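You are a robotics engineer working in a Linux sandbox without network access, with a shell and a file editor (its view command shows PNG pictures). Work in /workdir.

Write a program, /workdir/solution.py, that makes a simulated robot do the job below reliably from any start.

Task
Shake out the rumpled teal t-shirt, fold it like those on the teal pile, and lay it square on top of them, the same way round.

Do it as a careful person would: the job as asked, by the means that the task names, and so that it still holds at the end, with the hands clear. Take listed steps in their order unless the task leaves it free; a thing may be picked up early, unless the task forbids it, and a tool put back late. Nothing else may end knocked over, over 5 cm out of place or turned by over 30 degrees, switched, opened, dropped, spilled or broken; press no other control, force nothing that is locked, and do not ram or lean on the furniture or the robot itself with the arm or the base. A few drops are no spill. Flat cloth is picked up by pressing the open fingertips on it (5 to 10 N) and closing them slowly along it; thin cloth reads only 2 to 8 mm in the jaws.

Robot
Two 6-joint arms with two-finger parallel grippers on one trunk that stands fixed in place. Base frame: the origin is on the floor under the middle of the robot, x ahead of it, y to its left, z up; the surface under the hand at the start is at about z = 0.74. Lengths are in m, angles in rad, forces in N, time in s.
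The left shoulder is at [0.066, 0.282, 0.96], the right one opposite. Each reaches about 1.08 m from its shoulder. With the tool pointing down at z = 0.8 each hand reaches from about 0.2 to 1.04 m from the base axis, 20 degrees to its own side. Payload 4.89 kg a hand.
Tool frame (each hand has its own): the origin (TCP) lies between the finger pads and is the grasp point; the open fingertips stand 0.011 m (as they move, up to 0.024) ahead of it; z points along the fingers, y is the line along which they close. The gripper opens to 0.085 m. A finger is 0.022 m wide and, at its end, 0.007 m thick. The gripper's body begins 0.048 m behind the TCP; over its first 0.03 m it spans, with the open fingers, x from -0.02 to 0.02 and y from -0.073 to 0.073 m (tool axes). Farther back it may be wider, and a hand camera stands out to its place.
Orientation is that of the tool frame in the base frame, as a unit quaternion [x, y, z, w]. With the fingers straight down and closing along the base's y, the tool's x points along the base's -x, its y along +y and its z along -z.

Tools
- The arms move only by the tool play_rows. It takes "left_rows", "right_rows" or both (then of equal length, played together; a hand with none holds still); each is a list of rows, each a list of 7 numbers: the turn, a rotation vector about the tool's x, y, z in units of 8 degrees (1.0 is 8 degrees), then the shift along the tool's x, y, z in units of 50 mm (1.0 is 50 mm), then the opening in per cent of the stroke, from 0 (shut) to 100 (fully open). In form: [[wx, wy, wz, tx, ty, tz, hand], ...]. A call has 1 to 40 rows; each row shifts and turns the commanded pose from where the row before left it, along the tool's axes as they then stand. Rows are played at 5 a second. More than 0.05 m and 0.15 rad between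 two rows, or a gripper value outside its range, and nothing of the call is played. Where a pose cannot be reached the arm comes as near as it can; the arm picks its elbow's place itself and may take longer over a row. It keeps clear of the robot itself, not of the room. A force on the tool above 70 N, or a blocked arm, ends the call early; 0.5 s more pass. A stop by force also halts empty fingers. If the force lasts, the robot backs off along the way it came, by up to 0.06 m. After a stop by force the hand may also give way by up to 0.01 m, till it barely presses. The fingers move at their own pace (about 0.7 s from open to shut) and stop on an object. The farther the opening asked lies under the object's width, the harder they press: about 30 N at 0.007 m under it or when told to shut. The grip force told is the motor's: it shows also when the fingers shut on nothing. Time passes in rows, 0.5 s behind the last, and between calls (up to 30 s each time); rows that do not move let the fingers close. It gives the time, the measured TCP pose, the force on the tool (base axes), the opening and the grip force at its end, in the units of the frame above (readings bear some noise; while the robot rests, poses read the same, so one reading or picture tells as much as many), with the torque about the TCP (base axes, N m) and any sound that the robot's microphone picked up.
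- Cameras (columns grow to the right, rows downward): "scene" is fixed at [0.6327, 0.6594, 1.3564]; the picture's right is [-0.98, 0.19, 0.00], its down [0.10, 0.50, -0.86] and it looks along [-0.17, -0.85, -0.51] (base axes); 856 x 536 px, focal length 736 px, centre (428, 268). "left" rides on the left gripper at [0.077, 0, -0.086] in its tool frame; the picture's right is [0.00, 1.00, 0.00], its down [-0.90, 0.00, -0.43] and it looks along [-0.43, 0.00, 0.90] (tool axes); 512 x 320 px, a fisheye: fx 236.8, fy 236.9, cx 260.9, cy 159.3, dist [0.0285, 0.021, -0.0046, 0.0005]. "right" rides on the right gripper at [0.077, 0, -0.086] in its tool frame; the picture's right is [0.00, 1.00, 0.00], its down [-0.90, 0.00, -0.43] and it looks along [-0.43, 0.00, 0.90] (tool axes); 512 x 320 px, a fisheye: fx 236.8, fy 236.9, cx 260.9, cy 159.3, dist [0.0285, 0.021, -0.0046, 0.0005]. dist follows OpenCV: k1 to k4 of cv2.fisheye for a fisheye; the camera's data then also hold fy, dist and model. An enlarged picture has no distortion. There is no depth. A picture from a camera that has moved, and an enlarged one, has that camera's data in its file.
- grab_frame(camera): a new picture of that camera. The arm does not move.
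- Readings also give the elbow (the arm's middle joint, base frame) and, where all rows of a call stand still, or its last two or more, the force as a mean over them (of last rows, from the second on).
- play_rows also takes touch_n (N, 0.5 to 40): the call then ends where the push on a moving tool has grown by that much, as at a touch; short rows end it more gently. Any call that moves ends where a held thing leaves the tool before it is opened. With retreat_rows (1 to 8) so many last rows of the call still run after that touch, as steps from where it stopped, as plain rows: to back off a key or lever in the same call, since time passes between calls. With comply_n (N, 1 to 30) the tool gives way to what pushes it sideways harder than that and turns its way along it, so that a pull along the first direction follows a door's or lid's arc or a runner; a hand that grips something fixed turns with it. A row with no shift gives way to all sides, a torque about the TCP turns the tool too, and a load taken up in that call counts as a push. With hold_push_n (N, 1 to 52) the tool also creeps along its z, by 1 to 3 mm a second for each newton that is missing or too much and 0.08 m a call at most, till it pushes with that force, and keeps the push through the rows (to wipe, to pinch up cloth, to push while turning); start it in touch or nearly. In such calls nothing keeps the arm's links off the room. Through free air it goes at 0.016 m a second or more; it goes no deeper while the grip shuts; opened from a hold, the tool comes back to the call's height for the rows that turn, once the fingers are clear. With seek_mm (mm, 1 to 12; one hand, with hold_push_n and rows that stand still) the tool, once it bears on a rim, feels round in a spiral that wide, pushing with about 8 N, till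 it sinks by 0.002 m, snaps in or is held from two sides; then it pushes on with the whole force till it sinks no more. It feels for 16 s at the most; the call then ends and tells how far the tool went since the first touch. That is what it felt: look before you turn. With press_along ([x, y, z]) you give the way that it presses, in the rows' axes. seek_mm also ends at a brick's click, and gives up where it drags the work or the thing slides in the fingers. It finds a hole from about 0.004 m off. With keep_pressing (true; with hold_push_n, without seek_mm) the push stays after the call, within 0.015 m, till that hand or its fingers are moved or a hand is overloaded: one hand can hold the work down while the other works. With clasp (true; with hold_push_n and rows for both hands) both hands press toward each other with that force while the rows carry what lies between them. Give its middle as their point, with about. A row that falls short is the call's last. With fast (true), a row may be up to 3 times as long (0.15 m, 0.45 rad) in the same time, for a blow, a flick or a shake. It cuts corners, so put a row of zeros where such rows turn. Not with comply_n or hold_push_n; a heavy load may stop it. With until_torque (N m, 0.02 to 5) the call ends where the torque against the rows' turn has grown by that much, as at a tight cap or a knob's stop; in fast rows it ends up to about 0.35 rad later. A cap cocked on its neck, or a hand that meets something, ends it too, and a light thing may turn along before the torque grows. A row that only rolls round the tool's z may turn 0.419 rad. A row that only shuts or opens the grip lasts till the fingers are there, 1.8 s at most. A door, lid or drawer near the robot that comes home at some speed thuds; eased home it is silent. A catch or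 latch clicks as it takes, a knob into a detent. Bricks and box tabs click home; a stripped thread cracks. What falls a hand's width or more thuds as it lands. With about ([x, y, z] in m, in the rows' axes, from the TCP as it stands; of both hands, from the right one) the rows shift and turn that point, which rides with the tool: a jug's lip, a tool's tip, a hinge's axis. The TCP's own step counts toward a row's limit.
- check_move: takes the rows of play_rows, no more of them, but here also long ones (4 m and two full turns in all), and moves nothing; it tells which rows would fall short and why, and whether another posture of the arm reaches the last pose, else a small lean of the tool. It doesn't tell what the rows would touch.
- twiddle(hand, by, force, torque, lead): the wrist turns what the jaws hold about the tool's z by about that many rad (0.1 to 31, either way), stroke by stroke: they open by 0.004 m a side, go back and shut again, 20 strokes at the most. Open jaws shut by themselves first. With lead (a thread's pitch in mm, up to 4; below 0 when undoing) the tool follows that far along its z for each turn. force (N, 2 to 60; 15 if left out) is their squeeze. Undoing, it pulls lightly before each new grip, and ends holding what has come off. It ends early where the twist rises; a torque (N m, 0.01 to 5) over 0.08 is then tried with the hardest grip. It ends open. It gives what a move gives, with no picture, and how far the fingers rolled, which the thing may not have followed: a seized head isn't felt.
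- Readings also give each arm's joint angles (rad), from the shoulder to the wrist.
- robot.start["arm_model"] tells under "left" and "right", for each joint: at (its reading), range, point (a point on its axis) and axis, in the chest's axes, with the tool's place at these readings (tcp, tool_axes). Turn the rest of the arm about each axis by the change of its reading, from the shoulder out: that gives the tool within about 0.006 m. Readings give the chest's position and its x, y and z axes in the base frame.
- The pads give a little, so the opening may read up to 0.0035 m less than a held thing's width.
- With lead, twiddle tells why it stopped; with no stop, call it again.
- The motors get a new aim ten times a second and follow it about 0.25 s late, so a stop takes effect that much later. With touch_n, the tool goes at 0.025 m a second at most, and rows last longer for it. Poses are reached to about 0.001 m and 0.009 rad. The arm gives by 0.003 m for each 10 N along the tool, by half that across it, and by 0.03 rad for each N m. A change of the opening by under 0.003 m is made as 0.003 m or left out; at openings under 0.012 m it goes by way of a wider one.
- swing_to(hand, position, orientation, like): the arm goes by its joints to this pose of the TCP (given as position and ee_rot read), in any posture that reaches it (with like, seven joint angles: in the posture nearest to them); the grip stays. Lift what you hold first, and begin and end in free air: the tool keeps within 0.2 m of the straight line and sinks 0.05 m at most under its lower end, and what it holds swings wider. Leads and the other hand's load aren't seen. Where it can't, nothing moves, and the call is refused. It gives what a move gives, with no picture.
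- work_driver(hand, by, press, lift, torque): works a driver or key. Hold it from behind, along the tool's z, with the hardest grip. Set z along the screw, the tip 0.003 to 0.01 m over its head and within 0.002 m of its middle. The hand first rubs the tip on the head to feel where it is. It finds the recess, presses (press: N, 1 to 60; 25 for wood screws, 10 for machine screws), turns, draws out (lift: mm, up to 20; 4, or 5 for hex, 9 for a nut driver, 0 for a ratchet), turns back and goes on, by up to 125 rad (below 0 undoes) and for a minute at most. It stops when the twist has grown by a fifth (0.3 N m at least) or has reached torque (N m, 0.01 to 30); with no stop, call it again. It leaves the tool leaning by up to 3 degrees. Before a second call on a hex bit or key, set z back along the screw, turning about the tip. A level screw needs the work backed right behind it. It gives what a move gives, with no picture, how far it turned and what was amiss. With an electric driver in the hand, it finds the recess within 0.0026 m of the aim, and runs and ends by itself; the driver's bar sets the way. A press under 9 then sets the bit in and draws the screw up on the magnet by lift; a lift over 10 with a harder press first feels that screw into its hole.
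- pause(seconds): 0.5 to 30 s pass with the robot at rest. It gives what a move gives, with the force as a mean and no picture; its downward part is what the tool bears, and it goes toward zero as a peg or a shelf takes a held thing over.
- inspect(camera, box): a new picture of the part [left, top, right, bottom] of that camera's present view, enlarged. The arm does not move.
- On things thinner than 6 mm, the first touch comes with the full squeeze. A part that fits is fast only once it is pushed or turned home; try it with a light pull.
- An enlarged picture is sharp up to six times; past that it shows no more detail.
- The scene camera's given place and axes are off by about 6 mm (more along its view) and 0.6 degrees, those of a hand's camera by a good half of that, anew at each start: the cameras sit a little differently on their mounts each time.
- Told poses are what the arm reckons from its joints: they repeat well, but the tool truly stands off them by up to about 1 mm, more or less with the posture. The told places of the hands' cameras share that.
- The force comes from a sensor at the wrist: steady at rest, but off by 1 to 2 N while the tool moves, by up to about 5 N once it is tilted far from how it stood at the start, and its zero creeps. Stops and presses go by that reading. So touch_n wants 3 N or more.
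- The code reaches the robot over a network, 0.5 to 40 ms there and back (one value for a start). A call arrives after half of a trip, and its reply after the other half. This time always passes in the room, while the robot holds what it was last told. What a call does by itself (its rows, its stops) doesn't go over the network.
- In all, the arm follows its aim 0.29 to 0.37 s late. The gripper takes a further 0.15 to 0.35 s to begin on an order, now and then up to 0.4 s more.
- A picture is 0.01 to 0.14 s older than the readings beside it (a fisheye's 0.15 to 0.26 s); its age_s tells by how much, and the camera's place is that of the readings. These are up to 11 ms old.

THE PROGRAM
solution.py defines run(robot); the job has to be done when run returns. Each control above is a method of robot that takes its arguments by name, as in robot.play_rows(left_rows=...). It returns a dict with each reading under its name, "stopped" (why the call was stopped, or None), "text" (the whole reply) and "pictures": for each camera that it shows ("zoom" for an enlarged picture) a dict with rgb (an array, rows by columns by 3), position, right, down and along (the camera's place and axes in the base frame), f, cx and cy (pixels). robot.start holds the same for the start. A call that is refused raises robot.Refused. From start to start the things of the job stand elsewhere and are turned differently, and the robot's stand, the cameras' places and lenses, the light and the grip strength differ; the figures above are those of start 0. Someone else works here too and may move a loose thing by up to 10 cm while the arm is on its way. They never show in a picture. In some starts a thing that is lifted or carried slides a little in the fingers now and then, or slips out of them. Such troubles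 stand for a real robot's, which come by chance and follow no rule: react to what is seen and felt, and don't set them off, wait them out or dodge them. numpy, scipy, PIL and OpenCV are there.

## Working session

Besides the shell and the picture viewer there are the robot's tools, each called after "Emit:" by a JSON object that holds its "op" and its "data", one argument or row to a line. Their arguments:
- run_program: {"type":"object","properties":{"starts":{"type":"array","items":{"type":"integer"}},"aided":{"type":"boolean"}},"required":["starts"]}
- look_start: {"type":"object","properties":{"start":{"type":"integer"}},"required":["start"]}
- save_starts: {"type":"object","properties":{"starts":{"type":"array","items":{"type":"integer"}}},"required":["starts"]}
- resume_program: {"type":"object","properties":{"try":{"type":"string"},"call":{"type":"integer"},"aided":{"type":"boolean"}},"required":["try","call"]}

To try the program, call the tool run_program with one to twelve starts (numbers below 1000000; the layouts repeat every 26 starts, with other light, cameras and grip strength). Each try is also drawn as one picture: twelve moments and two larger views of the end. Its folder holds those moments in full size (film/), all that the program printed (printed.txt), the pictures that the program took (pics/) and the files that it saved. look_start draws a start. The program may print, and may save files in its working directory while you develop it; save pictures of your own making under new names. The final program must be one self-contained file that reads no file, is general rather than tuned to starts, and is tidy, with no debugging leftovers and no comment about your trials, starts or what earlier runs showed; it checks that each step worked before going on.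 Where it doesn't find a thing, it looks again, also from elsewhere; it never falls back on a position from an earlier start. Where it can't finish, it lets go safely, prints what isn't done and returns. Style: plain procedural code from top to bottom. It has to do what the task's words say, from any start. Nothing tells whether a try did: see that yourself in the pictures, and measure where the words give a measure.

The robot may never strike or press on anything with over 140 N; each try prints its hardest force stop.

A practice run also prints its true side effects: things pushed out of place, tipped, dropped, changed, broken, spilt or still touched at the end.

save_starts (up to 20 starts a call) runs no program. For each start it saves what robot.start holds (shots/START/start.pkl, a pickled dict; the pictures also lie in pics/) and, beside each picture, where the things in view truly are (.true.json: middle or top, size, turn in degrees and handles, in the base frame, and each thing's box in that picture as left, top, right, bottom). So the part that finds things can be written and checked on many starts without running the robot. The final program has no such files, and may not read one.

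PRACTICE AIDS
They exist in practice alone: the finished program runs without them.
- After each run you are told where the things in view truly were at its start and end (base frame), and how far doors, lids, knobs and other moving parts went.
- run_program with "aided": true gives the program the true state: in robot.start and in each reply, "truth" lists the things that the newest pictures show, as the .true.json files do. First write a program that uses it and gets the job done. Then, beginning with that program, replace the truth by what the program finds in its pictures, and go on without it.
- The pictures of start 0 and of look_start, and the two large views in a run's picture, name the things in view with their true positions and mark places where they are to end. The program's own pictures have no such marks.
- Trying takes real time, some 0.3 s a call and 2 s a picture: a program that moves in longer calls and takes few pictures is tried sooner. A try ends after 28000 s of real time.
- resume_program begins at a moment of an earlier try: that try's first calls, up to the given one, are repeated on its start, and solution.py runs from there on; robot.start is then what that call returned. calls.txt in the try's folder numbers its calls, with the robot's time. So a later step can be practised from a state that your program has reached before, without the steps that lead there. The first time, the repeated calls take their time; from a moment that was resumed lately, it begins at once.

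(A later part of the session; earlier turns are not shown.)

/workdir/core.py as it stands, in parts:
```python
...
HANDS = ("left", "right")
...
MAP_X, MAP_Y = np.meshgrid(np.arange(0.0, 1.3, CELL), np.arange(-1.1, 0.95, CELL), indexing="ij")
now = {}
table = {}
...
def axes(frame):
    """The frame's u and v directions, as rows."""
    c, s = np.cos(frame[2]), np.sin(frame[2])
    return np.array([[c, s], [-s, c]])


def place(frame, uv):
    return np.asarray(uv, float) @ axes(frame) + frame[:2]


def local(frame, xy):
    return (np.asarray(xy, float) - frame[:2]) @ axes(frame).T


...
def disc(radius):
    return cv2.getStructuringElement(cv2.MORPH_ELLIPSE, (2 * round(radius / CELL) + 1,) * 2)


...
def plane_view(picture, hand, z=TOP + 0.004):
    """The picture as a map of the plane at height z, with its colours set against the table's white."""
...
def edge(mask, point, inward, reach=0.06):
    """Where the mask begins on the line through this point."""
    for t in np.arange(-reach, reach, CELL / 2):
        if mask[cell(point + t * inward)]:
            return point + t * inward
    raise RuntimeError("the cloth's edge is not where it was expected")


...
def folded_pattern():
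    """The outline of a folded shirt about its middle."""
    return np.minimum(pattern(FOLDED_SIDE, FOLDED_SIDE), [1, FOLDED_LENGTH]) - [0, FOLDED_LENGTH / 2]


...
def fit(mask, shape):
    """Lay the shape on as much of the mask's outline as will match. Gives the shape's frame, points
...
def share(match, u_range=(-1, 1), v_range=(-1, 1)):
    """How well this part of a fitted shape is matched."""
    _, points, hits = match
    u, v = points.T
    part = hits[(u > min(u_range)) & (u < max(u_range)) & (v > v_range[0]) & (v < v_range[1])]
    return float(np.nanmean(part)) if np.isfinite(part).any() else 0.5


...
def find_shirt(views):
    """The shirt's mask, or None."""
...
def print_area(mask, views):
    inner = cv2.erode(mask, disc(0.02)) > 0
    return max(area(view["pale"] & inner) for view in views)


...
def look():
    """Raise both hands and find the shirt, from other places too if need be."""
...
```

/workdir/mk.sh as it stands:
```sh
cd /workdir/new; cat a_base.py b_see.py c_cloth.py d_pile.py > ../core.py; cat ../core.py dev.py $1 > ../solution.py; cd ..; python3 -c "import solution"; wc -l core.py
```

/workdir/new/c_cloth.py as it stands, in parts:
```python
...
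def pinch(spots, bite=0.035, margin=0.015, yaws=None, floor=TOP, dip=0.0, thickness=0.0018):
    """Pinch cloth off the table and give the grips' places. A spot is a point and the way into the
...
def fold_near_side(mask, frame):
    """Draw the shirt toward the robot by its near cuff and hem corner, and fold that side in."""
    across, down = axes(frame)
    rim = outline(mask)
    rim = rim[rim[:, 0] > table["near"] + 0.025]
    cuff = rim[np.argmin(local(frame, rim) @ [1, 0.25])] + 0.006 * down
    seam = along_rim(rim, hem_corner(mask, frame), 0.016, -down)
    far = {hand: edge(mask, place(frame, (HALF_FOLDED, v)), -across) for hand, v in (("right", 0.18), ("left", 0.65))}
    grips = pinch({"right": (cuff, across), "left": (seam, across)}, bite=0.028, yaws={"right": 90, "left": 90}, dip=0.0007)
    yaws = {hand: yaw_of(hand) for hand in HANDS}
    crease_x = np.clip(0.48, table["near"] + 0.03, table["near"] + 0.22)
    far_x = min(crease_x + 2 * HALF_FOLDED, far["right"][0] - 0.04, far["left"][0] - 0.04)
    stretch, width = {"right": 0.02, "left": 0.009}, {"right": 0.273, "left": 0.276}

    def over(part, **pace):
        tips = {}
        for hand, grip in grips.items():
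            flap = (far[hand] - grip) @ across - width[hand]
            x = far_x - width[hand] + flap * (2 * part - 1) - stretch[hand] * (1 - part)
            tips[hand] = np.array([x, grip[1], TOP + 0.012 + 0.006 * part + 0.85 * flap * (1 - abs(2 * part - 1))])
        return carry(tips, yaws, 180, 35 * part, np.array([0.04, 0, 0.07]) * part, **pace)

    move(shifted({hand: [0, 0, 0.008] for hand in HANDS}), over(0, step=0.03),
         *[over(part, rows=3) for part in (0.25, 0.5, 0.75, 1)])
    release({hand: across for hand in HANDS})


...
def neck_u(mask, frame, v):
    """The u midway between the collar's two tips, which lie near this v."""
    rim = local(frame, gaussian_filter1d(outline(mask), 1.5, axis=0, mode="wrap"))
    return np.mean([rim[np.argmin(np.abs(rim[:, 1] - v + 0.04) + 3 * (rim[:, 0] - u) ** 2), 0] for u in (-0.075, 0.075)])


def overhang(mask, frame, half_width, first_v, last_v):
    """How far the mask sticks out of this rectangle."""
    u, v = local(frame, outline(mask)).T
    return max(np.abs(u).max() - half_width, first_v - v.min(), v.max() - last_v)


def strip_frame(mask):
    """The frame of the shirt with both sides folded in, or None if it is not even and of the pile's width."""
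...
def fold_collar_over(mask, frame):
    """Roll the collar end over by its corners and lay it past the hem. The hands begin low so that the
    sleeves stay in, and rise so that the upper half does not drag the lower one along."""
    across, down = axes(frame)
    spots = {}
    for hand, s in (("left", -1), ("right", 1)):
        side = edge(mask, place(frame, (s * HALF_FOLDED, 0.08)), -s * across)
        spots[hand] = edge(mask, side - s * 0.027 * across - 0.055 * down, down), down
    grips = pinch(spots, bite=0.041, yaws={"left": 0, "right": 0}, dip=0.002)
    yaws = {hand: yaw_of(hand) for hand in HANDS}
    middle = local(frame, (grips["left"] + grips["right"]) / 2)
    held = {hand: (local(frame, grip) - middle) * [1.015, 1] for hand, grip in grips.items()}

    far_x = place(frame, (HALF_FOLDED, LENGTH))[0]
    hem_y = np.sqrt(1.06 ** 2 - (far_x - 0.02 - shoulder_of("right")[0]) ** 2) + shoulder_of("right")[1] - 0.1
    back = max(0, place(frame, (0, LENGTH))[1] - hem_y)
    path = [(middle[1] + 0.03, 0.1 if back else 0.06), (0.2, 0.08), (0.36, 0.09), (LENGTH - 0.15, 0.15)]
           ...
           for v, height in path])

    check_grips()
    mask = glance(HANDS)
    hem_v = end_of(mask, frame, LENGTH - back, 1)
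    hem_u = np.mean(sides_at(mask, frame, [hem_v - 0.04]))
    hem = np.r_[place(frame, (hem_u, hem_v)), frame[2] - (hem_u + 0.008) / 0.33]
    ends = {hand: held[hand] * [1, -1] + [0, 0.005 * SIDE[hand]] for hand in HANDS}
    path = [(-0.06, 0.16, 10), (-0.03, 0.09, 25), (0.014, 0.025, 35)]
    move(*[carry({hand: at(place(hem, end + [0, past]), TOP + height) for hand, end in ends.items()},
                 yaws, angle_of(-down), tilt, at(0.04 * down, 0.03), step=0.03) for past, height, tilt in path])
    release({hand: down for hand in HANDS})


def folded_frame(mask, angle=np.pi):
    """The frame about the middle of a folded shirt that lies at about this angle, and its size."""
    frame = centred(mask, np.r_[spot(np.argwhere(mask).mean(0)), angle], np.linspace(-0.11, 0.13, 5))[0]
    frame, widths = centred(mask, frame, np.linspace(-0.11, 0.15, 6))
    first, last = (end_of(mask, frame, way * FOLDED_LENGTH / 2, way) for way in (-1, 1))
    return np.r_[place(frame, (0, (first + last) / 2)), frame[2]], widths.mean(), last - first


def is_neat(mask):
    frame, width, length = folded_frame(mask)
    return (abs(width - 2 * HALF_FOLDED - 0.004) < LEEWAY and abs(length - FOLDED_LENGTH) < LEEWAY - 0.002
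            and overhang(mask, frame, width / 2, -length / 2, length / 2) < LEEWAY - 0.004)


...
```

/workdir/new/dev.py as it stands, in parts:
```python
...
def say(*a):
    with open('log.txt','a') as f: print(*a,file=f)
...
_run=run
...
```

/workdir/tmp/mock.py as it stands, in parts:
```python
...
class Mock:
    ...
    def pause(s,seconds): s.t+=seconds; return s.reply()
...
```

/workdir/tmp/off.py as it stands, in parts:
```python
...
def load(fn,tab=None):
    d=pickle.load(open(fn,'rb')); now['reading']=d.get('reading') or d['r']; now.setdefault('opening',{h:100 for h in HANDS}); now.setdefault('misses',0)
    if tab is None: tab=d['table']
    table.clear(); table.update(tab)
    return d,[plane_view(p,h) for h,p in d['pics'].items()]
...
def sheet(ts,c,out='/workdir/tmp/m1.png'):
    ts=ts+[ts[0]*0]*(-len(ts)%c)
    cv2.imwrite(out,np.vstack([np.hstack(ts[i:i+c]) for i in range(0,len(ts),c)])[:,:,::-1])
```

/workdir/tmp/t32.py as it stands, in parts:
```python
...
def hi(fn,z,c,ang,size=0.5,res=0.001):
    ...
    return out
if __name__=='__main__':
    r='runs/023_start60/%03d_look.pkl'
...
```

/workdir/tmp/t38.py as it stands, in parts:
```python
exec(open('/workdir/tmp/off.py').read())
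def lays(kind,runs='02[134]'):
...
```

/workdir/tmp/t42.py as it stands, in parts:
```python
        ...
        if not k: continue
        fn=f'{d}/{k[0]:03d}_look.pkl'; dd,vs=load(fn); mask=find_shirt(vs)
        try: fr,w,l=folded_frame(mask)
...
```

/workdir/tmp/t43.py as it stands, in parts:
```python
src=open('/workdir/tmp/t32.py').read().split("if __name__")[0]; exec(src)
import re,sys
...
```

View /workdir/tmp/m1.png

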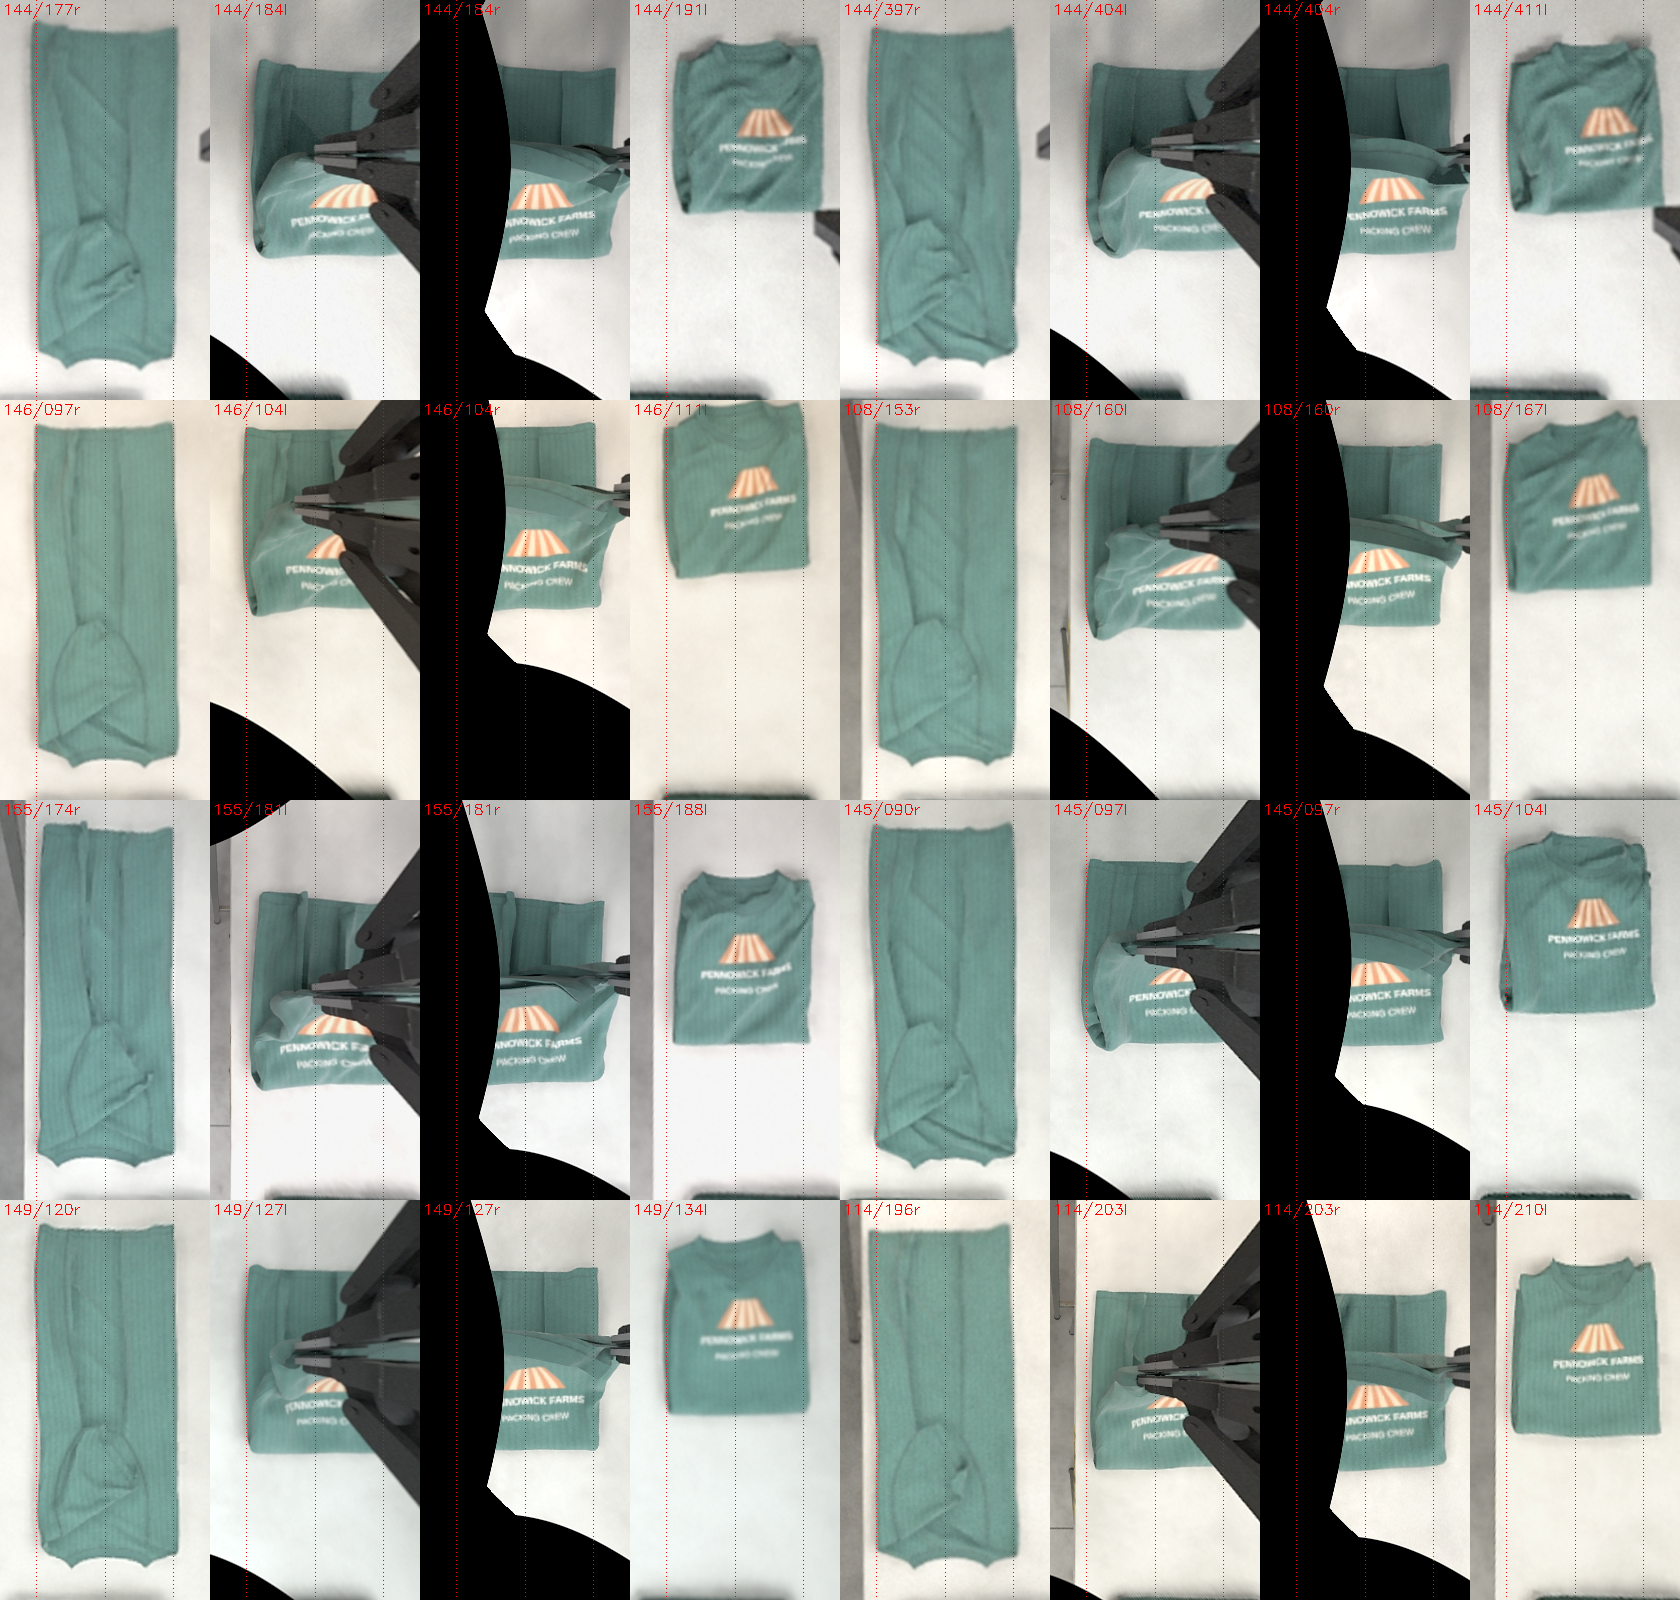

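```bash
cd /workdir; cat > tmp/t44.py <<'E'
import re,sys,glob,numpy as np
for run in sys.argv[1:]:
  for d in sorted(glob.glob(f'runs/{run}_start*')):
    L=open(d+'/log.txt').read()
    for m in re.finditer(r'== fold_collar_over (\d+)(.*?)(-> folded|!!)',L,re.S):
        b=m.group(2); rows=[l for l in b.split('\n') if re.match(r' *\d+ (pinch|fold_collar)',l)]
        W=[re.findall(r'F\[(.*?)\] w(\S+)',l) for l in rows]
        P=[[np.array(x.split(','),float) for x in re.findall(r'[lr] \[(.*?)\]',l)] for l in rows]
        sp=re.findall(r'\(\[(.*?)\], (\d+)\)',b)
        e=re.search(r'end_of (\S+)',b); s=re.search(r'sides_at \(array\(\[(.*?)\]\), array\(\[(.*?)\]',b)
        ff=re.search(r'folded_frame \(array\(\[(.*?)\]\), np.float64\((.*?)\), np.float64\((.*?)\)',L[m.end():m.end()+3000])
        print(d[5:].replace('_start',':'),m.group(1),'L',[w[0][1] for w in W[1:]],'R',[w[1][1] for w in W[1:]],'Fz',[w[0].split(',')[2] for w in W[1]],'z',[p[2] for p in P[1]],'spots',[x[0] for x in sp],sp[0][1],'hem',e and e.group(1)[:5],s and round((float(s.group(1))+float(s.group(2)))*500),ff and ff.group(3)[:5])
E
python3 tmp/t44.py 024 025 026 | tr -d "'"; cat new/r35.py | head -30
```

```text
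024:100 120 L [0.004, 0.0036, 0.0036] R [0.0068, 0.0051, 0.0051] Fz [ 8.7,  8.5] z [np.float64(0.769), np.float64(0.768)] spots [0.504, -0.388, 0.731, -0.39] 90 hem 0.678 3 0.372
024:81 91 L [0.0043, 0.0031, 0.0031] R [0.007, 0.0039, 0.0039] Fz [ 6.2,  8.3] z [np.float64(0.768), np.float64(0.769)] spots [0.56, -0.146, 0.772, -0.148] 91 hem 0.449 10 0.341
024:87 91 L [0.0059, 0.0028, 0.0025] R [0.0036, 0.0036, 0.0036] Fz [ 8.3,  8.1] z [np.float64(0.769), np.float64(0.769)] spots [0.437, -0.153, 0.656, -0.155] 90 hem 0.546 20 0.342
024:95 121 L [0.0035, 0.0033, 0.0033] R [0.0044, 0.004, 0.004] Fz [ 7.9,  6.7] z [np.float64(0.769), np.float64(0.768)] spots [0.621, -0.309, 0.829, -0.316] 90 hem 0.559 19 0.333
025:105 99 L [0.0041, 0.0035, 0.0032] R [0.0029, 0.0029, 0.0029] Fz [ 7.7,  3.9] z [np.float64(0.769), np.float64(0.769)] spots [0.565, -0.255, 0.774, -0.251] 91 hem 0.546 14 0.337
025:106 99 L [0.003, 0.0027, 0.0027] R [0.0049, 0.0046, 0.0046] Fz [ 6.4,  5.7] z [np.float64(0.769), np.float64(0.768)] spots [0.515, -0.343, 0.733, -0.344] 91 hem 0.671 0 0.349
025:108 154 L [0.0067, 0.0024, 0.0024] R [0.0067, 0.0035, 0.0035] Fz [ 5.6,  8.2] z [np.float64(0.768), np.float64(0.769)] spots [0.512, -0.293, 0.725, -0.306] 91 hem 0.640 10 0.329
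025:111 120 L [0.0048, 0.002, 0.002] R [0.0054, 0.0041, 0.0041] Fz [ 5.2,  6.6] z [np.float64(0.769), np.float64(0.769)] spots [0.51, -0.336, 0.74, -0.339] 91 hem 0.674 2 0.344
025:114 197 L [0.0061, 0.003, 0.003] R [0.0053, 0.0046, 0.0046] Fz [ 7.4,  8.7] z [np.float64(0.767), np.float64(0.769)] spots [0.553, -0.236, 0.774, -0.241] 91 hem 0.540 23 0.339
025:116 149 L [0.0032, 0.0024, 0.0024] R [0.0036, 0.0032, 0.0032] Fz [ 6.4,  8.6] z [np.float64(0.768), np.float64(0.77)] spots [0.567, -0.251, 0.78, -0.253] 91 hem 0.550 23 0.338
026:144 178 L [0.0052, 0.0019, 0.0019] R [0.0048, 0.0041, 0.0041] Fz [ 8.2,  9.4] z [np.float64(0.769), np.float64(0.77)] spots [0.511, -0.246, 0.724, -0.253] 90 hem 0.596 29 0.337
026:144 398 L [0.0022, 0.0019, 0.0019] R [0.0044, 0.0037, 0.0037] Fz [ 7.4,  10.4] z [np.float64(0.769), np.float64(0.77)] spots [0.517, -0.246, 0.73, -0.258] 91 hem 0.595 23 0.331
026:145 91 L [0.004, 0.0035, 0.0035] R [0.0053, 0.0047, 0.0053] Fz [ 3.7,  5.4] z [np.float64(0.767), np.float64(0.768)] spots [0.512, -0.254, 0.737, -0.263] 91 hem 0.603 10 0.346
026:145 182 L [0.0] R [0.0035] Fz [ 6.8,  7.0] z [np.float64(0.768), np.float64(0.768)] spots [0.515, -0.261, 0.738, -0.255] 91 hem None None None
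026:145 191 L [0.0] R [0.006] Fz [ 6.8,  6.0] z [np.float64(0.768), np.float64(0.769)] spots [0.518, -0.268, 0.737, -0.254] 91 hem None None None
026:145 200 L [0.0032, 0.0015, 0.0015] R [0.0035, 0.0035, 0.0035] Fz [ 8.0,  5.7] z [np.float64(0.769), np.float64(0.768)] spots [0.518, -0.276, 0.74, -0.258] 91 hem 0.625 17 0.344
026:146 98 L [0.0024, 0.002, 0.002] R [0.0068, 0.0052, 0.004] Fz [ 7.1,  5.8] z [np.float64(0.769), np.float64(0.769)] spots [0.515, -0.343, 0.735, -0.353] 91 hem 0.672 3 0.328
026:146 189 L [0.008, 0.0036, 0.0032] R [0.0036, 0.0032, 0.0032] Fz [ 7.3,  9.5] z [np.float64(0.769), np.float64(0.77)] spots [0.515, -0.353, 0.733, -0.358] 91 hem 0.667 6 0.337
026:148 99 L [0.0049, 0.0038, 0.0038] R [0.0049, 0.0038, 0.0038] Fz [ 5.8,  6.5] z [np.float64(0.769), np.float64(0.769)] spots [0.513, -0.353, 0.726, -0.355] 89 hem 0.665 -1 0.339
026:149 121 L [0.0043, 0.004, 0.004] R [0.0036, 0.0036, 0.0036] Fz [ 8.0,  7.1] z [np.float64(0.769), np.float64(0.768)] spots [0.515, -0.243, 0.735, -0.248] 91 hem 0.588 9 0.356
026:150 127 L [0.0033, 0.0022, 0.0022] R [0.0041, 0.0037, 0.0037] Fz [ 6.7,  9.6] z [np.float64(0.768), np.float64(0.769)] spots [0.506, -0.298, 0.723, -0.303] 90 hem 0.636 10 0.349
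026:151 99 L [0.0051, 0.0048, 0.0048] R [0.0045, 0.0038, 0.0038] Fz [ 5.7,  8.4] z [np.float64(0.767), np.float64(0.769)] spots [0.505, -0.293, 0.732, -0.298] 91 hem 0.636 12 0.357
026:152 147 L [0.0065, 0.0027, 0.0025] R [0.006, 0.0035, 0.0035] Fz [ 7.9,  9.1] z [np.float64(0.77), np.float64(0.769)] spots [0.513, -0.391, 0.724, -0.395] 91 hem 0.681 -3 0.349
026:153 98 L [0.0032, 0.0032, 0.0029] R [0.0043, 0.0043, 0.0043] Fz [ 5.0,  6.9] z [np.float64(0.768), np.float64(0.769)] spots [0.505, -0.293, 0.737, -0.305] 91 hem 0.642 10 0.319
026:153 262 L [0.0043, 0.0019, 0.0019] R [0.0036, 0.0036, 0.0036] Fz [ 7.7,  7.7] z [np.float64(0.769), np.float64(0.768)] spots [0.51, -0.288, 0.74, -0.291] 91 hem 0.639 18 0.336
026:154 228 L [0.0053, 0.0047, 0.0047] R [0.0075, 0.0045, 0.004] Fz [ 6.1,  6.9] z [np.float64(0.769), np.float64(0.769)] spots [0.512, -0.318, 0.725, -0.319] 91 hem 0.651 4 0.359
026:155 175 L [0.0048, 0.0032, 0.0032] R [0.004, 0.0036, 0.004] Fz [ 6.2,  7.9] z [np.float64(0.768), np.float64(0.768)] spots [0.517, -0.205, 0.721, -0.196] 90 hem 0.533 20 0.332

def _resumed(robot):
    import glob
    now.update(robot=robot, reading=robot.start, opening={hand: 100 for hand in HANDS}, misses=0, corners=0, turns=0, far_fold=0.143)
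    table.update(near=0.1975,far=0.8975,left=0.605,mid=0.18124999999999997,pile=np.array([0.4393678046469772, -0.3826611213038298, 1.578990992297897]))
    try:
        stage=_STAGE
        while stage!='checked':
            new=next_step(stage)
            if new=='spread': return
            stage=new
        stack_shirt()
    except RuntimeError as e: say('Not done',e); let_go()
_FROM,_STAGE='/workdir/runs/021_start35/080_look.pkl','both sides in'
def _main(robot):
    return _resumed(robot) if robot.start['clock']>0 else _run(robot)
```

```bash
cd /workdir; python3 - <<'E'
import cv2,numpy as np,glob
fs=[('026_start144',183),('026_start144',403),('026_start146',103),('025_start108',159),('026_start155',180),('026_start145',96),('026_start149',126),('025_start114',202),('026_start151',104)]
ts=[]
import pickle
for d,n in fs:
    f=[x for x in sorted(glob.glob(f'runs/{d}/*.pkl')) if int(x[-12:-9])>=n][0]
    p=pickle.load(open(f,'rb'))['pics']['left']['rgb']; p=np.uint8(255*np.clip(p/np.percentile(p,97),0,1)**0.6)[:,:,::-1].copy()
    p=cv2.resize(p[20:,60:460],None,fx=1.4,fy=1.4,interpolation=cv2.INTER_CUBIC); cv2.putText(p,d+f[-13:-9],(5,15),0,0.5,(0,0,255)); ts.append(p)
cv2.imwrite('tmp/m2.png',np.vstack([np.hstack(ts[i:i+3]) for i in (0,3,6)]))
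E
```

```text
(no output)
```

View /workdir/tmp/m2.png

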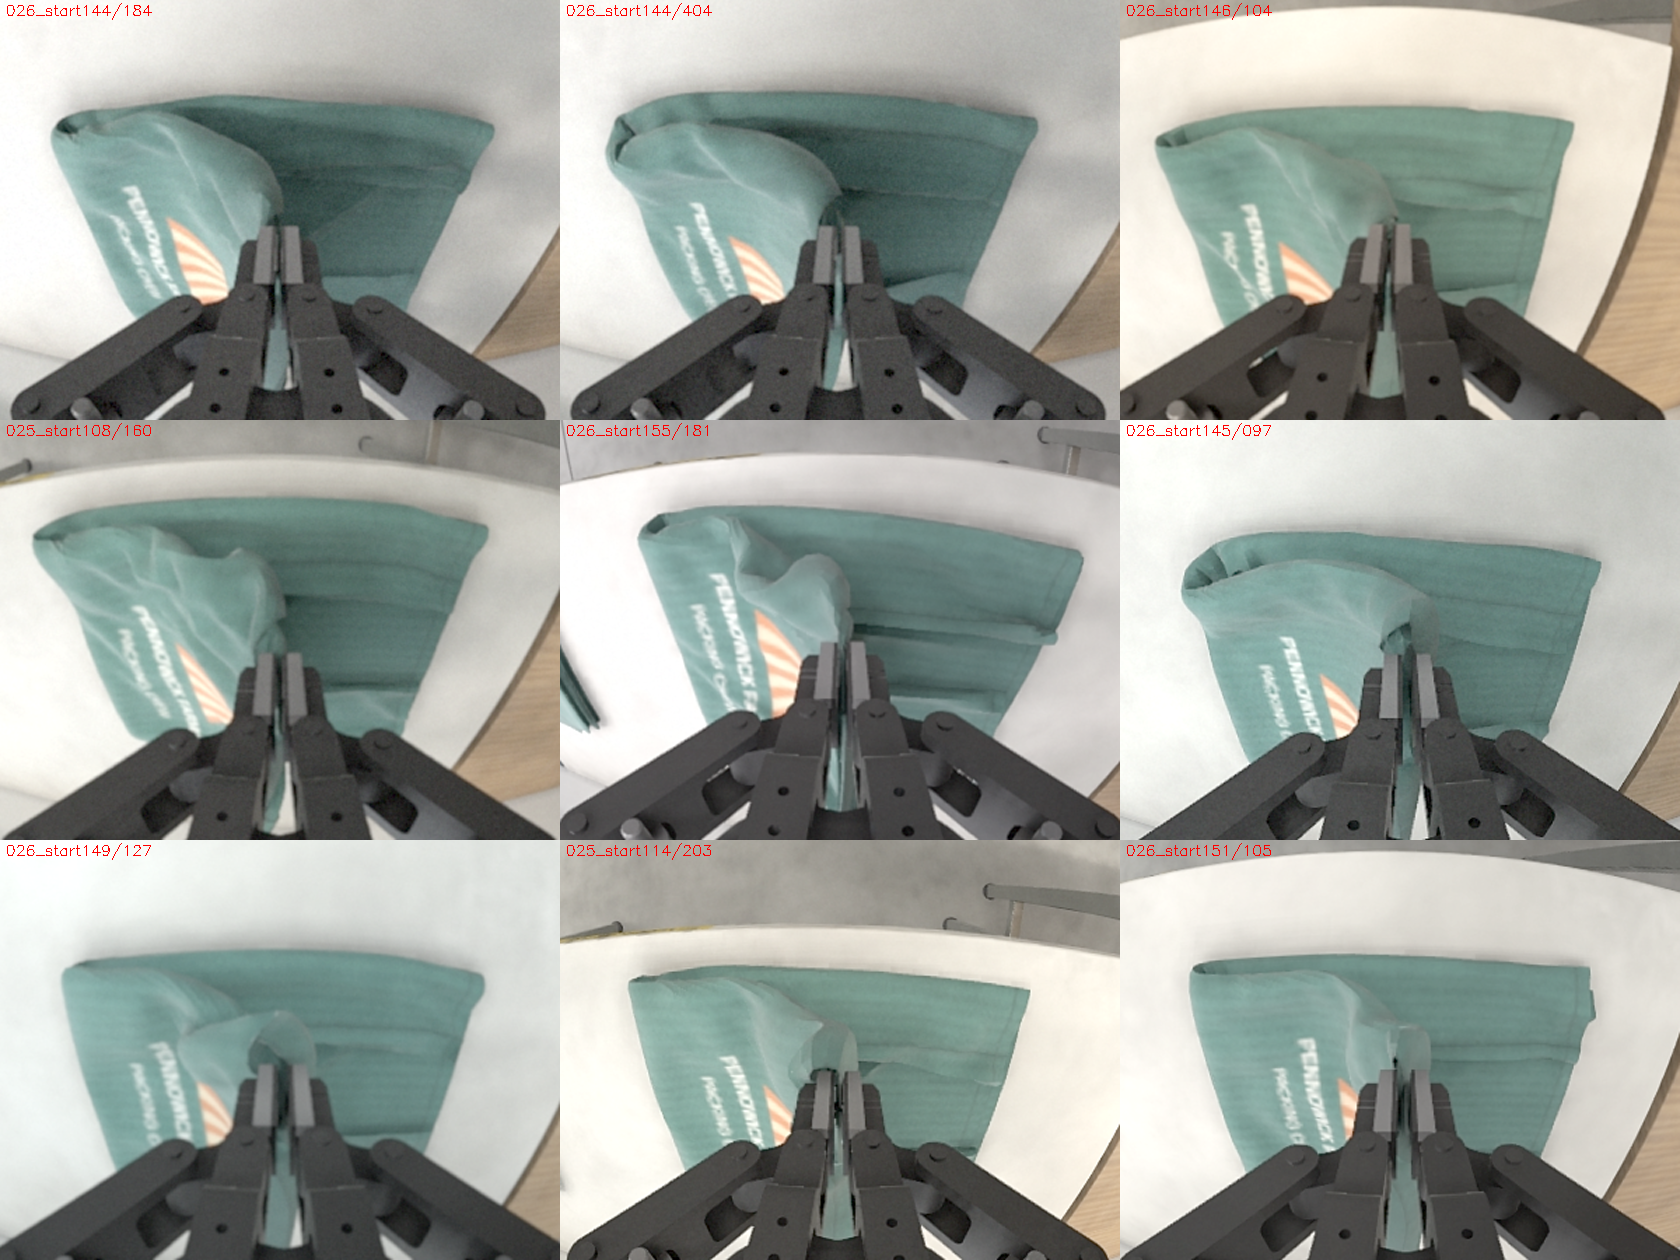

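```bash
cd /workdir; mkdir -p old026; cp new/*.py old026/; python3 - <<'E'
p='new/c_cloth.py'; s=open(p).read()
s=s.replace("side - s * 0.027 * across - 0.055 * down","side - s * 0.024 * across - 0.055 * down")
s=s.replace('grips = pinch(spots, bite=0.041, yaws={"left": 0, "right": 0}, dip=0.002)','grips = pinch(spots, bite=0.052, yaws={"left": 0, "right": 0}, dip=0.0025)')
s=s.replace("path = [(-0.06, 0.16, 10), (-0.03, 0.09, 25), (0.014, 0.025, 35)]","path = [(-0.07, 0.16, 10), (-0.04, 0.09, 25), (0.002, 0.025, 35)]")
s=s.replace('{"right": 0.273, "left": 0.276}','{"right": 0.271, "left": 0.268}')
open(p,'w').write(s)
E
cat > new/r146.py <<'E'

def _resumed(robot):
    d=_pickle.load(open(_FROM,'rb'))
    now.update(robot=robot, reading=d['reading'], opening={hand: 100 for hand in HANDS}, misses=0, corners=0, turns=0, far_fold=0.143)
    table.update(d['table']); views=[plane_view(p,h) for h,p in d['pics'].items()]; mask=find_shirt(views)
    now['reading']=robot.pause(seconds=0.5)
    try:
        fold_collar_over(mask,strip_frame(mask)); say('-> folded')
        mask,views=look(); is_neat(mask)
    except RuntimeError as e: say('Not done',e)
_FROM='/workdir/runs/026_start146/097_look.pkl'
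def _main(robot):
    return _resumed(robot) if robot.start['clock']>0 else _run(robot)
E
sh mk.sh r146.py; sed -n '94,101p' runs/026_start146/calls.txt
```

```text
1220 core.py
94 164.4 s play_rows
95 165.4 s pause
96 165.4 s grab_frame
97 165.4 s grab_frame
98 165.5 s grab_frame
99 167.9 s play_rows
100 171.6 s play_rows
101 175.7 s play_rows
```

Emit:
{"op": "resume_program", "data": {
  "try": "026_start146",
  "call": 98
}}

```text
start 146: the program ran to its end; ended at 189 s after 15 calls; force stops 0; side effects: none; picture: runs/027_start146/film.png
truly, at the start (base frame, m): teal t-shirt middle [0.689, -0.017, 0.785], its own corners (two of the hem, then the upper outer ends) [[0.692, -0.029, 0.795], [0.767, 0.021, 0.741], [0.715, -0.024, 0.741], [0.647, 0.102, 0.741]], the middle of its top edge [0.681, 0.021, 0.744], 13% lying open; folded teal t-shirt middle [0.641, -0.584, 0.769], turned -89.0 degrees; folded teal t-shirt middle [0.658, -0.579, 0.749], turned -91.0 degrees
truly, at the end (base frame, m): teal t-shirt middle [0.612, 0.174, 0.752], its own corners (two of the hem, then the upper outer ends) [[0.544, 0.29, 0.749], [0.659, 0.294, 0.746], [0.547, 0.256, 0.76], [0.645, 0.229, 0.746]], the middle of its top edge [0.614, 0.363, 0.742], 29% lying open
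```

```bash
cd /workdir; cat > tmp/t45.py <<'E'
src=open('/workdir/tmp/t32.py').read().split("if __name__")[0]; exec(src)
import sys
ts=[]
for d in sys.argv[1:]:
    pk=sorted(glob.glob(f'runs/{d}*/*.pkl'))
    p=pickle.load(open(pk[0],'rb'))['pics']
    ims=[cv2.resize(np.uint8(255*np.clip(p[h]['rgb']/np.percentile(p[h]['rgb'],97),0,1)**0.6)[20:,60:460],(560,420)) for h in HANDS]
    dd,vs=load(pk[1]); mask=find_shirt(vs); fr,w,l=folded_frame(mask)
    im=hi(pk[1],0.755,fr[:2],fr[2])[0][40:460]; cv2.putText(im,f"{d} {w:.3f} {l:.3f} {is_neat(mask)}",(12,410),0,0.6,(255,0,0),2)
    ts.append(np.hstack(ims+[im]))
sheet(ts,1)
E
python3 tmp/t44.py 027 | tr -d "'"; python3 tmp/t45.py 027
```

```text
027:146 1 L [0.0076, 0.0064, 0.006] R [0.0056, 0.0048, 0.0048] Fz [ 7.7,  6.8] z [np.float64(0.769), np.float64(0.769)] spots [0.512, -0.343, 0.738, -0.35] 91 hem 0.669 4 0.349
```

View /workdir/tmp/m1.png

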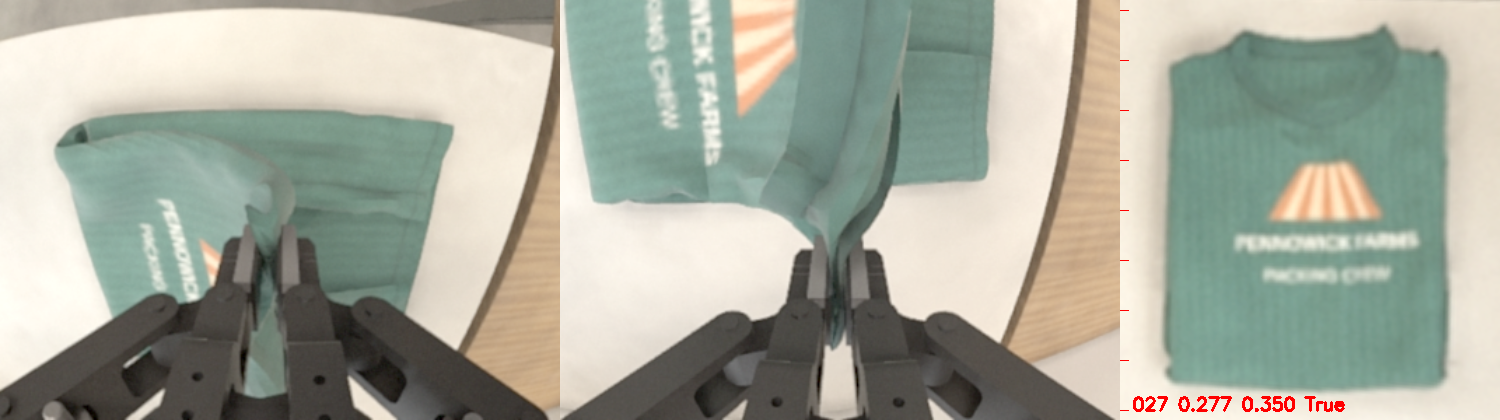

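```bash
cd /workdir; cat > tmp/t46.py <<'E'
exec(open('/workdir/tmp/off.py').read())
import re,sys
for run in sys.argv[1:]:
  for d in sorted(glob.glob(f'runs/{run}_start*')):
    L=open(d+'/log.txt').read()
    pk=sorted(int(f[-12:-9]) for f in glob.glob(d+'/*.pkl'))
    for m in re.finditer(r'-> folded\n *(\d+) ',L):
        k=[p for p in pk if p>int(m.group(1))]
        if not k: continue
        fn=f'{d}/{k[0]:03d}_look.pkl'; dd,vs=load(fn); mask=find_shirt(vs)
        fr,w,l=folded_frame(mask); dn=axes(fr)[1]
        prof=[local(fr,edge(mask,place(fr,(u,-l/2)),dn,0.08))[1]+l/2 for u in (-0.115,-0.075,0,0.075,0.115)]
        ft=fit(mask,folded_pattern())
        g=[]
        for v in vs:
            lum=np.log(v['rgb'][...,1]); ok=(cv2.erode(mask,disc(0.018))>0)&(cv2.erode(np.uint8(v['teal']),disc(0.012))>0)
            uv=local(fr,np.dstack([MAP_X,MAP_Y])); ok&=uv[...,1]>-0.07
            w_=np.float32(ok); b=lambda s:cv2.GaussianBlur(lum*w_,(0,0),s)/(cv2.GaussianBlur(w_,(0,0),s)+1e-6)
            g.append(np.percentile(np.abs(b(1.5)-b(7))[ok],95))
        print(d.split('start')[1],k[0],f'{w:.3f} {l:.3f}',is_neat(mask),'nk %.3f'%neck_u(mask,fr,-l/2),np.int32(np.array(prof)*1000),'oh %.3f'%overhang(mask,fr,w/2,-l/2,l/2),'fit %.2f'%share(ft),'P %.4f'%print_area(mask,vs),'wr',np.round(g,3))
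E
python3 tmp/t46.py 024 025 026 027
```

```text
100 133 0.288 0.372 False nk -0.004 [ 3 -6 26  6 13] oh 0.008 fit 0.57 P 0.0115 wr [0.047 0.039]
81 104 0.270 0.342 True nk -0.002 [ 5 -4 -1  5 17] oh 0.010 fit 0.73 P 0.0113 wr [0.043 0.036]
87 104 0.295 0.342 True nk -0.011 [  5 -11   6  11  26] oh 0.011 fit 0.66 P 0.0106 wr [0.059 0.032]
95 134 0.279 0.334 True nk -0.007 [-1 -8 12 10 26] oh 0.009 fit 0.82 P 0.0098 wr [0.087 0.061]
105 112 0.271 0.337 True nk -0.007 [ 6 -2 11  2 30] oh 0.005 fit 0.86 P 0.0112 wr [0.06  0.039]
106 112 0.287 0.350 True nk -0.007 [  0 -12  15  12  22] oh 0.012 fit 0.75 P 0.0119 wr [0.062 0.047]
108 167 0.290 0.330 False nk -0.016 [-11 -14   7  15  33] oh 0.019 fit 0.70 P 0.0105 wr [0.1  0.07]
111 133 0.290 0.344 True nk -0.014 [-1 -4  7  5 13] oh 0.011 fit 0.71 P 0.0098 wr [0.063 0.05 ]
114 210 0.289 0.340 True nk -0.012 [ 1 -6  6  6 18] oh 0.008 fit 0.75 P 0.0117 wr [0.034 0.03 ]
116 162 0.289 0.339 True nk -0.005 [10 -7 13  7 26] oh 0.007 fit 0.79 P 0.0107 wr [0.045 0.034]
144 191 0.297 0.337 False nk -0.003 [ 0 -2  6  2 25] oh 0.007 fit 0.66 P 0.0097 wr [0.175 0.137]
144 411 0.305 0.331 False nk -0.018 [ 0 -3  2  5 21] oh 0.009 fit 0.67 P 0.0096 wr [0.182 0.146]
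145 104 0.296 0.346 False nk -0.007 [ 8 -3 -2  2 13] oh 0.009 fit 0.63 P 0.0101 wr [0.058 0.048]
145 213 0.291 0.345 True nk -0.007 [ 5 -1 16  1 15] oh 0.006 fit 0.76 P 0.0099 wr [0.063 0.055]
146 111 0.282 0.328 False nk -0.000 [-1 -3 -2  3 28] oh 0.014 fit 0.74 P 0.0110 wr [0.052 0.044]
146 202 0.290 0.337 True nk 0.002 [ 8 -2 12  2 23] oh 0.006 fit 0.74 P 0.0122 wr [0.044 0.035]
148 112 0.282 0.340 True nk -0.011 [ -1 -13  10  13  11] oh 0.013 fit 0.82 P 0.0106 wr [0.046 0.039]
149 134 0.283 0.357 True nk -0.002 [13 -4 16  5 21] oh 0.004 fit 0.75 P 0.0113 wr [0.038 0.04 ]
150 140 0.289 0.350 True nk -0.004 [ 6 -4 11  5 21] oh 0.004 fit 0.75 P 0.0113 wr [0.065 0.046]
151 112 0.293 0.357 True nk -0.006 [ 7 -9 12 11 26] oh 0.009 fit 0.59 P 0.0114 wr [0.037 0.037]
152 160 0.278 0.350 True nk -0.006 [ 3 -8 13  8 13] oh 0.008 fit 0.83 P 0.0121 wr [0.036 0.027]
153 111 0.299 0.319 False nk -0.021 [-13  -2   2   3   2] oh 0.018 fit 0.62 P 0.0108 wr [0.053 0.045]
153 275 0.288 0.336 True nk -0.006 [12 -2 11  2 20] oh 0.004 fit 0.80 P 0.0103 wr [0.069 0.056]
154 241 0.279 0.360 True nk 0.002 [12 -4 15  5 20] oh 0.004 fit 0.73 P 0.0121 wr [0.027 0.028]
155 188 0.270 0.332 True nk 0.011 [ 0 -4  8  5 18] oh 0.009 fit 0.87 P 0.0110 wr [0.104 0.087]
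146 14 0.277 0.350 True nk -0.006 [16 -4  8  5 18] oh 0.004 fit 0.84 P 0.0139 wr [0.026 0.023]
```

```bash
cd /workdir; for r in 025 026; do grep -B3 -h "verdict lies_square" runs/${r}_start*/log.txt | grep -E "overhang|pile both" | sed -E 's/([0-9]\.[0-9]{3})[0-9]+/\1/g' | paste - - ; done; grep -h -E "^(!!|      STOP|      >)" runs/026_start*/log.txt | grep -v "force on the tool changed" | cut -c1-150 | sed -E 's/[0-9]+\.[0-9]+/N/g' | sort | uniq -c | sort -rn; cat runs/026_start*/printed.txt
```

```text
   pile both [ 0.667 -0.254   3.100] tail 0.012 area 0.0	   overhang 0.003
   pile both [ 0.612 -0.195  3.092] tail 0.012 area 0.0	   overhang 0.010
   pile both [ 0.641  -0.181   3.150] tail 0.008 area 0.0	   overhang 0.009
   pile both [ 0.640 -0.193  3.175] tail 0.010 area 0.0	   overhang 0.015
   pile both [ 0.679 -0.215  3.154] tail 0.019 area 0.0	   overhang 0.009
   pile both [ 0.677 -0.244   3.131] tail 0.009 area 0.0	   overhang 0.009
   pile both [ 0.638 -0.189  3.182] tail 0.010 area 0.0	   overhang 0.015
   pile both [ 0.609 -0.234  3.097 ] tail 0.009 area 0.0	   overhang 0.016
   pile both [ 0.616 -0.229  3.134] tail 0.019 area 0.0	   overhang 0.009
   pile both [ 0.633 -0.200  3.135] tail 0.016 area 0.0	   overhang 0.011
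   pile both [ 0.635  -0.187  3.123] tail 0.014 area 0.0	   overhang 0.010
   pile both [ 0.619 -0.193  3.118 ] tail 0.022 area 0.0	   overhang 0.012
   pile both [ 0.619 -0.251  3.103] tail 0.012 area 0.0	   overhang 0.004
   pile both [ 0.628 -0.188  3.129] tail 0.004 area 0.0	   overhang 0.010
   pile both [ 0.611 -0.218  3.153] tail 0.023 area 0.0	   overhang 0.013
   pile both [ 0.620 -0.205  3.050] tail 0.011 area 0.0	   overhang 0.006
      2 !! next_step the cloth slipped [('spread_by_shoulders', 781), ('tighten', 634), ('check_grips', 99)]
      2 !! next_step a pinch caught too little cloth [('fold_collar_over', 893), ('pinch', 592)]
      1 !! next_step the cloth slipped [('spread_by_shoulders', 783), ('lay_away', 645), ('check_grips', 99)]
      1       STOP stopped in row 13 (left hand): the held thing left the tool; the commanded pose is now the measured one
```

```bash
cd /workdir; for f in runs/02[456]_start*/log.txt; do python3 - $f <<'E'
import re,sys
L=open(sys.argv[1]).read()
for m in re.finditer(r'== spread_by_shoulders (\d+)(.*?)(-> spread|!!)',L,re.S):
    rows=[l for l in m.group(2).split('\n') if re.match(r' *\d+ (pinch.*\[1\d\]|hang|tighten|shake|lay_away)',l)]
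    print(sys.argv[1][5:-8],m.group(1),[ (re.findall(r' w(\S+)',l)[0]) for l in rows[3:]],m.group(3))
E
done | tr -d "'"
```

```text
024_start100 75 [0.0047, 0.0025, 0.0025, 0.0025, 0.0025] -> spread
024_start100 263 [0.0032, 0.0032, 0.0032, 0.0032, 0.0032] -> spread
024_start78 54 [0.0032, 0.0032, 0.0032, 0.0032, 0.0032] -> spread
024_start78 183 [0.0025, 0.0025, 0.0025, 0.0025, 0.0025] -> spread
024_start81 33 [0.0043, 0.0039, 0.0039, 0.0039, 0.0039] -> spread
024_start87 33 [0.0036, 0.0036, 0.0031, 0.0031, 0.0031] -> spread
024_start91 54 [0.0029, 0.0029, 0.0029, 0.0029, 0.0029] -> spread
024_start91 97 [] !!
024_start91 145 [0.0032, 0.0029, 0.0029, 0.0029, 0.0029] -> spread
024_start95 33 [0.0035, 0.0033, 0.0033, 0.0033, 0.0033] -> spread
024_start95 76 [0.0024, 0.0024, 0.0024, 0.0024, 0.0024] -> spread
025_start105 54 [0.0032, 0.0032, 0.0032, 0.0032, 0.0032] -> spread
025_start106 54 [0.0042, 0.0023, 0.0023, 0.0023, 0.0023] -> spread
025_start108 96 [0.004, 0.004, 0.004, 0.004, 0.004] -> spread
025_start111 75 [0.0048, 0.0027, 0.0024, 0.0024, 0.0027] -> spread
025_start114 54 [0.0042, 0.0034, 0.0034, 0.0034, 0.0034] -> spread
025_start114 139 [0.0023, 0.0023, 0.0023, 0.0023, 0.0023] -> spread
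025_start116 61 [0.0028, 0.0028, 0.0028, 0.0028, 0.0028] -> spread
025_start116 104 [0.0032, 0.0032, 0.0032, 0.0032, 0.0032] -> spread
026_start144 54 [0.0033, 0.0033, 0.0033, 0.0033, 0.0033] -> spread
026_start144 120 [0.0041, 0.0037, 0.0037, 0.0037, 0.0037] -> spread
026_start144 340 [0.0041, 0.0041, 0.0041, 0.003, 0.003] -> spread
026_start145 33 [0.0027, 0.0027, 0.0027, 0.0027, 0.0027] -> spread
026_start145 137 [0.0045, 0.004, 0.004, 0.004, 0.004] -> spread
026_start146 40 [0.0032, 0.0032, 0.0032, 0.0032, 0.0032] -> spread
026_start146 144 [0.0024, 0.0024, 0.0024, 0.0024, 0.0024] -> spread
026_start147 54 [0.0045, 0.0045, 0.0045, 0.0045, 0.0045] -> spread
026_start147 170 [0.004, 0.004, 0.0] !!
026_start148 54 [0.0046, 0.0038, 0.0038, 0.0038, 0.0038] -> spread
026_start149 33 [0.0024, 0.0024, 0.0024, 0.0024, 0.0024] -> spread
026_start149 76 [0.004, 0.0036, 0.0036, 0.0036, 0.0036] -> spread
026_start150 82 [0.0033, 0.003, 0.003, 0.003, 0.003] -> spread
026_start151 54 [0.0038, 0.0038, 0.0038, 0.0038, 0.0038] -> spread
026_start152 33 [0.0035, 0.0035, 0.0035, 0.0035, 0.0035] -> spread
026_start152 102 [0.004, 0.0025, 0.0025, 0.0025, 0.0025] -> spread
026_start153 40 [0.004, 0.004, 0.004, 0.004, 0.004] -> spread
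026_start153 165 [0.0043, 0.004, 0.0] !!
026_start153 217 [0.0043, 0.0043, 0.0043, 0.0043, 0.0043] -> spread
026_start154 61 [0.0053, 0.0032, 0.0032, 0.0032, 0.0032] -> spread
026_start154 140 [0.0032, 0.0032, 0.0032, 0.0032, 0.0032] -> spread
026_start154 183 [0.0035, 0.0035, 0.0035, 0.0035, 0.0035] -> spread
026_start155 33 [0.0048, 0.0044, 0.0044, 0.0044, 0.0044] -> spread
026_start155 76 [0.0048, 0.0044, 0.0027, 0.0] !!
026_start155 130 [0.0056, 0.0036, 0.0036, 0.0036, 0.0036] -> spread
```

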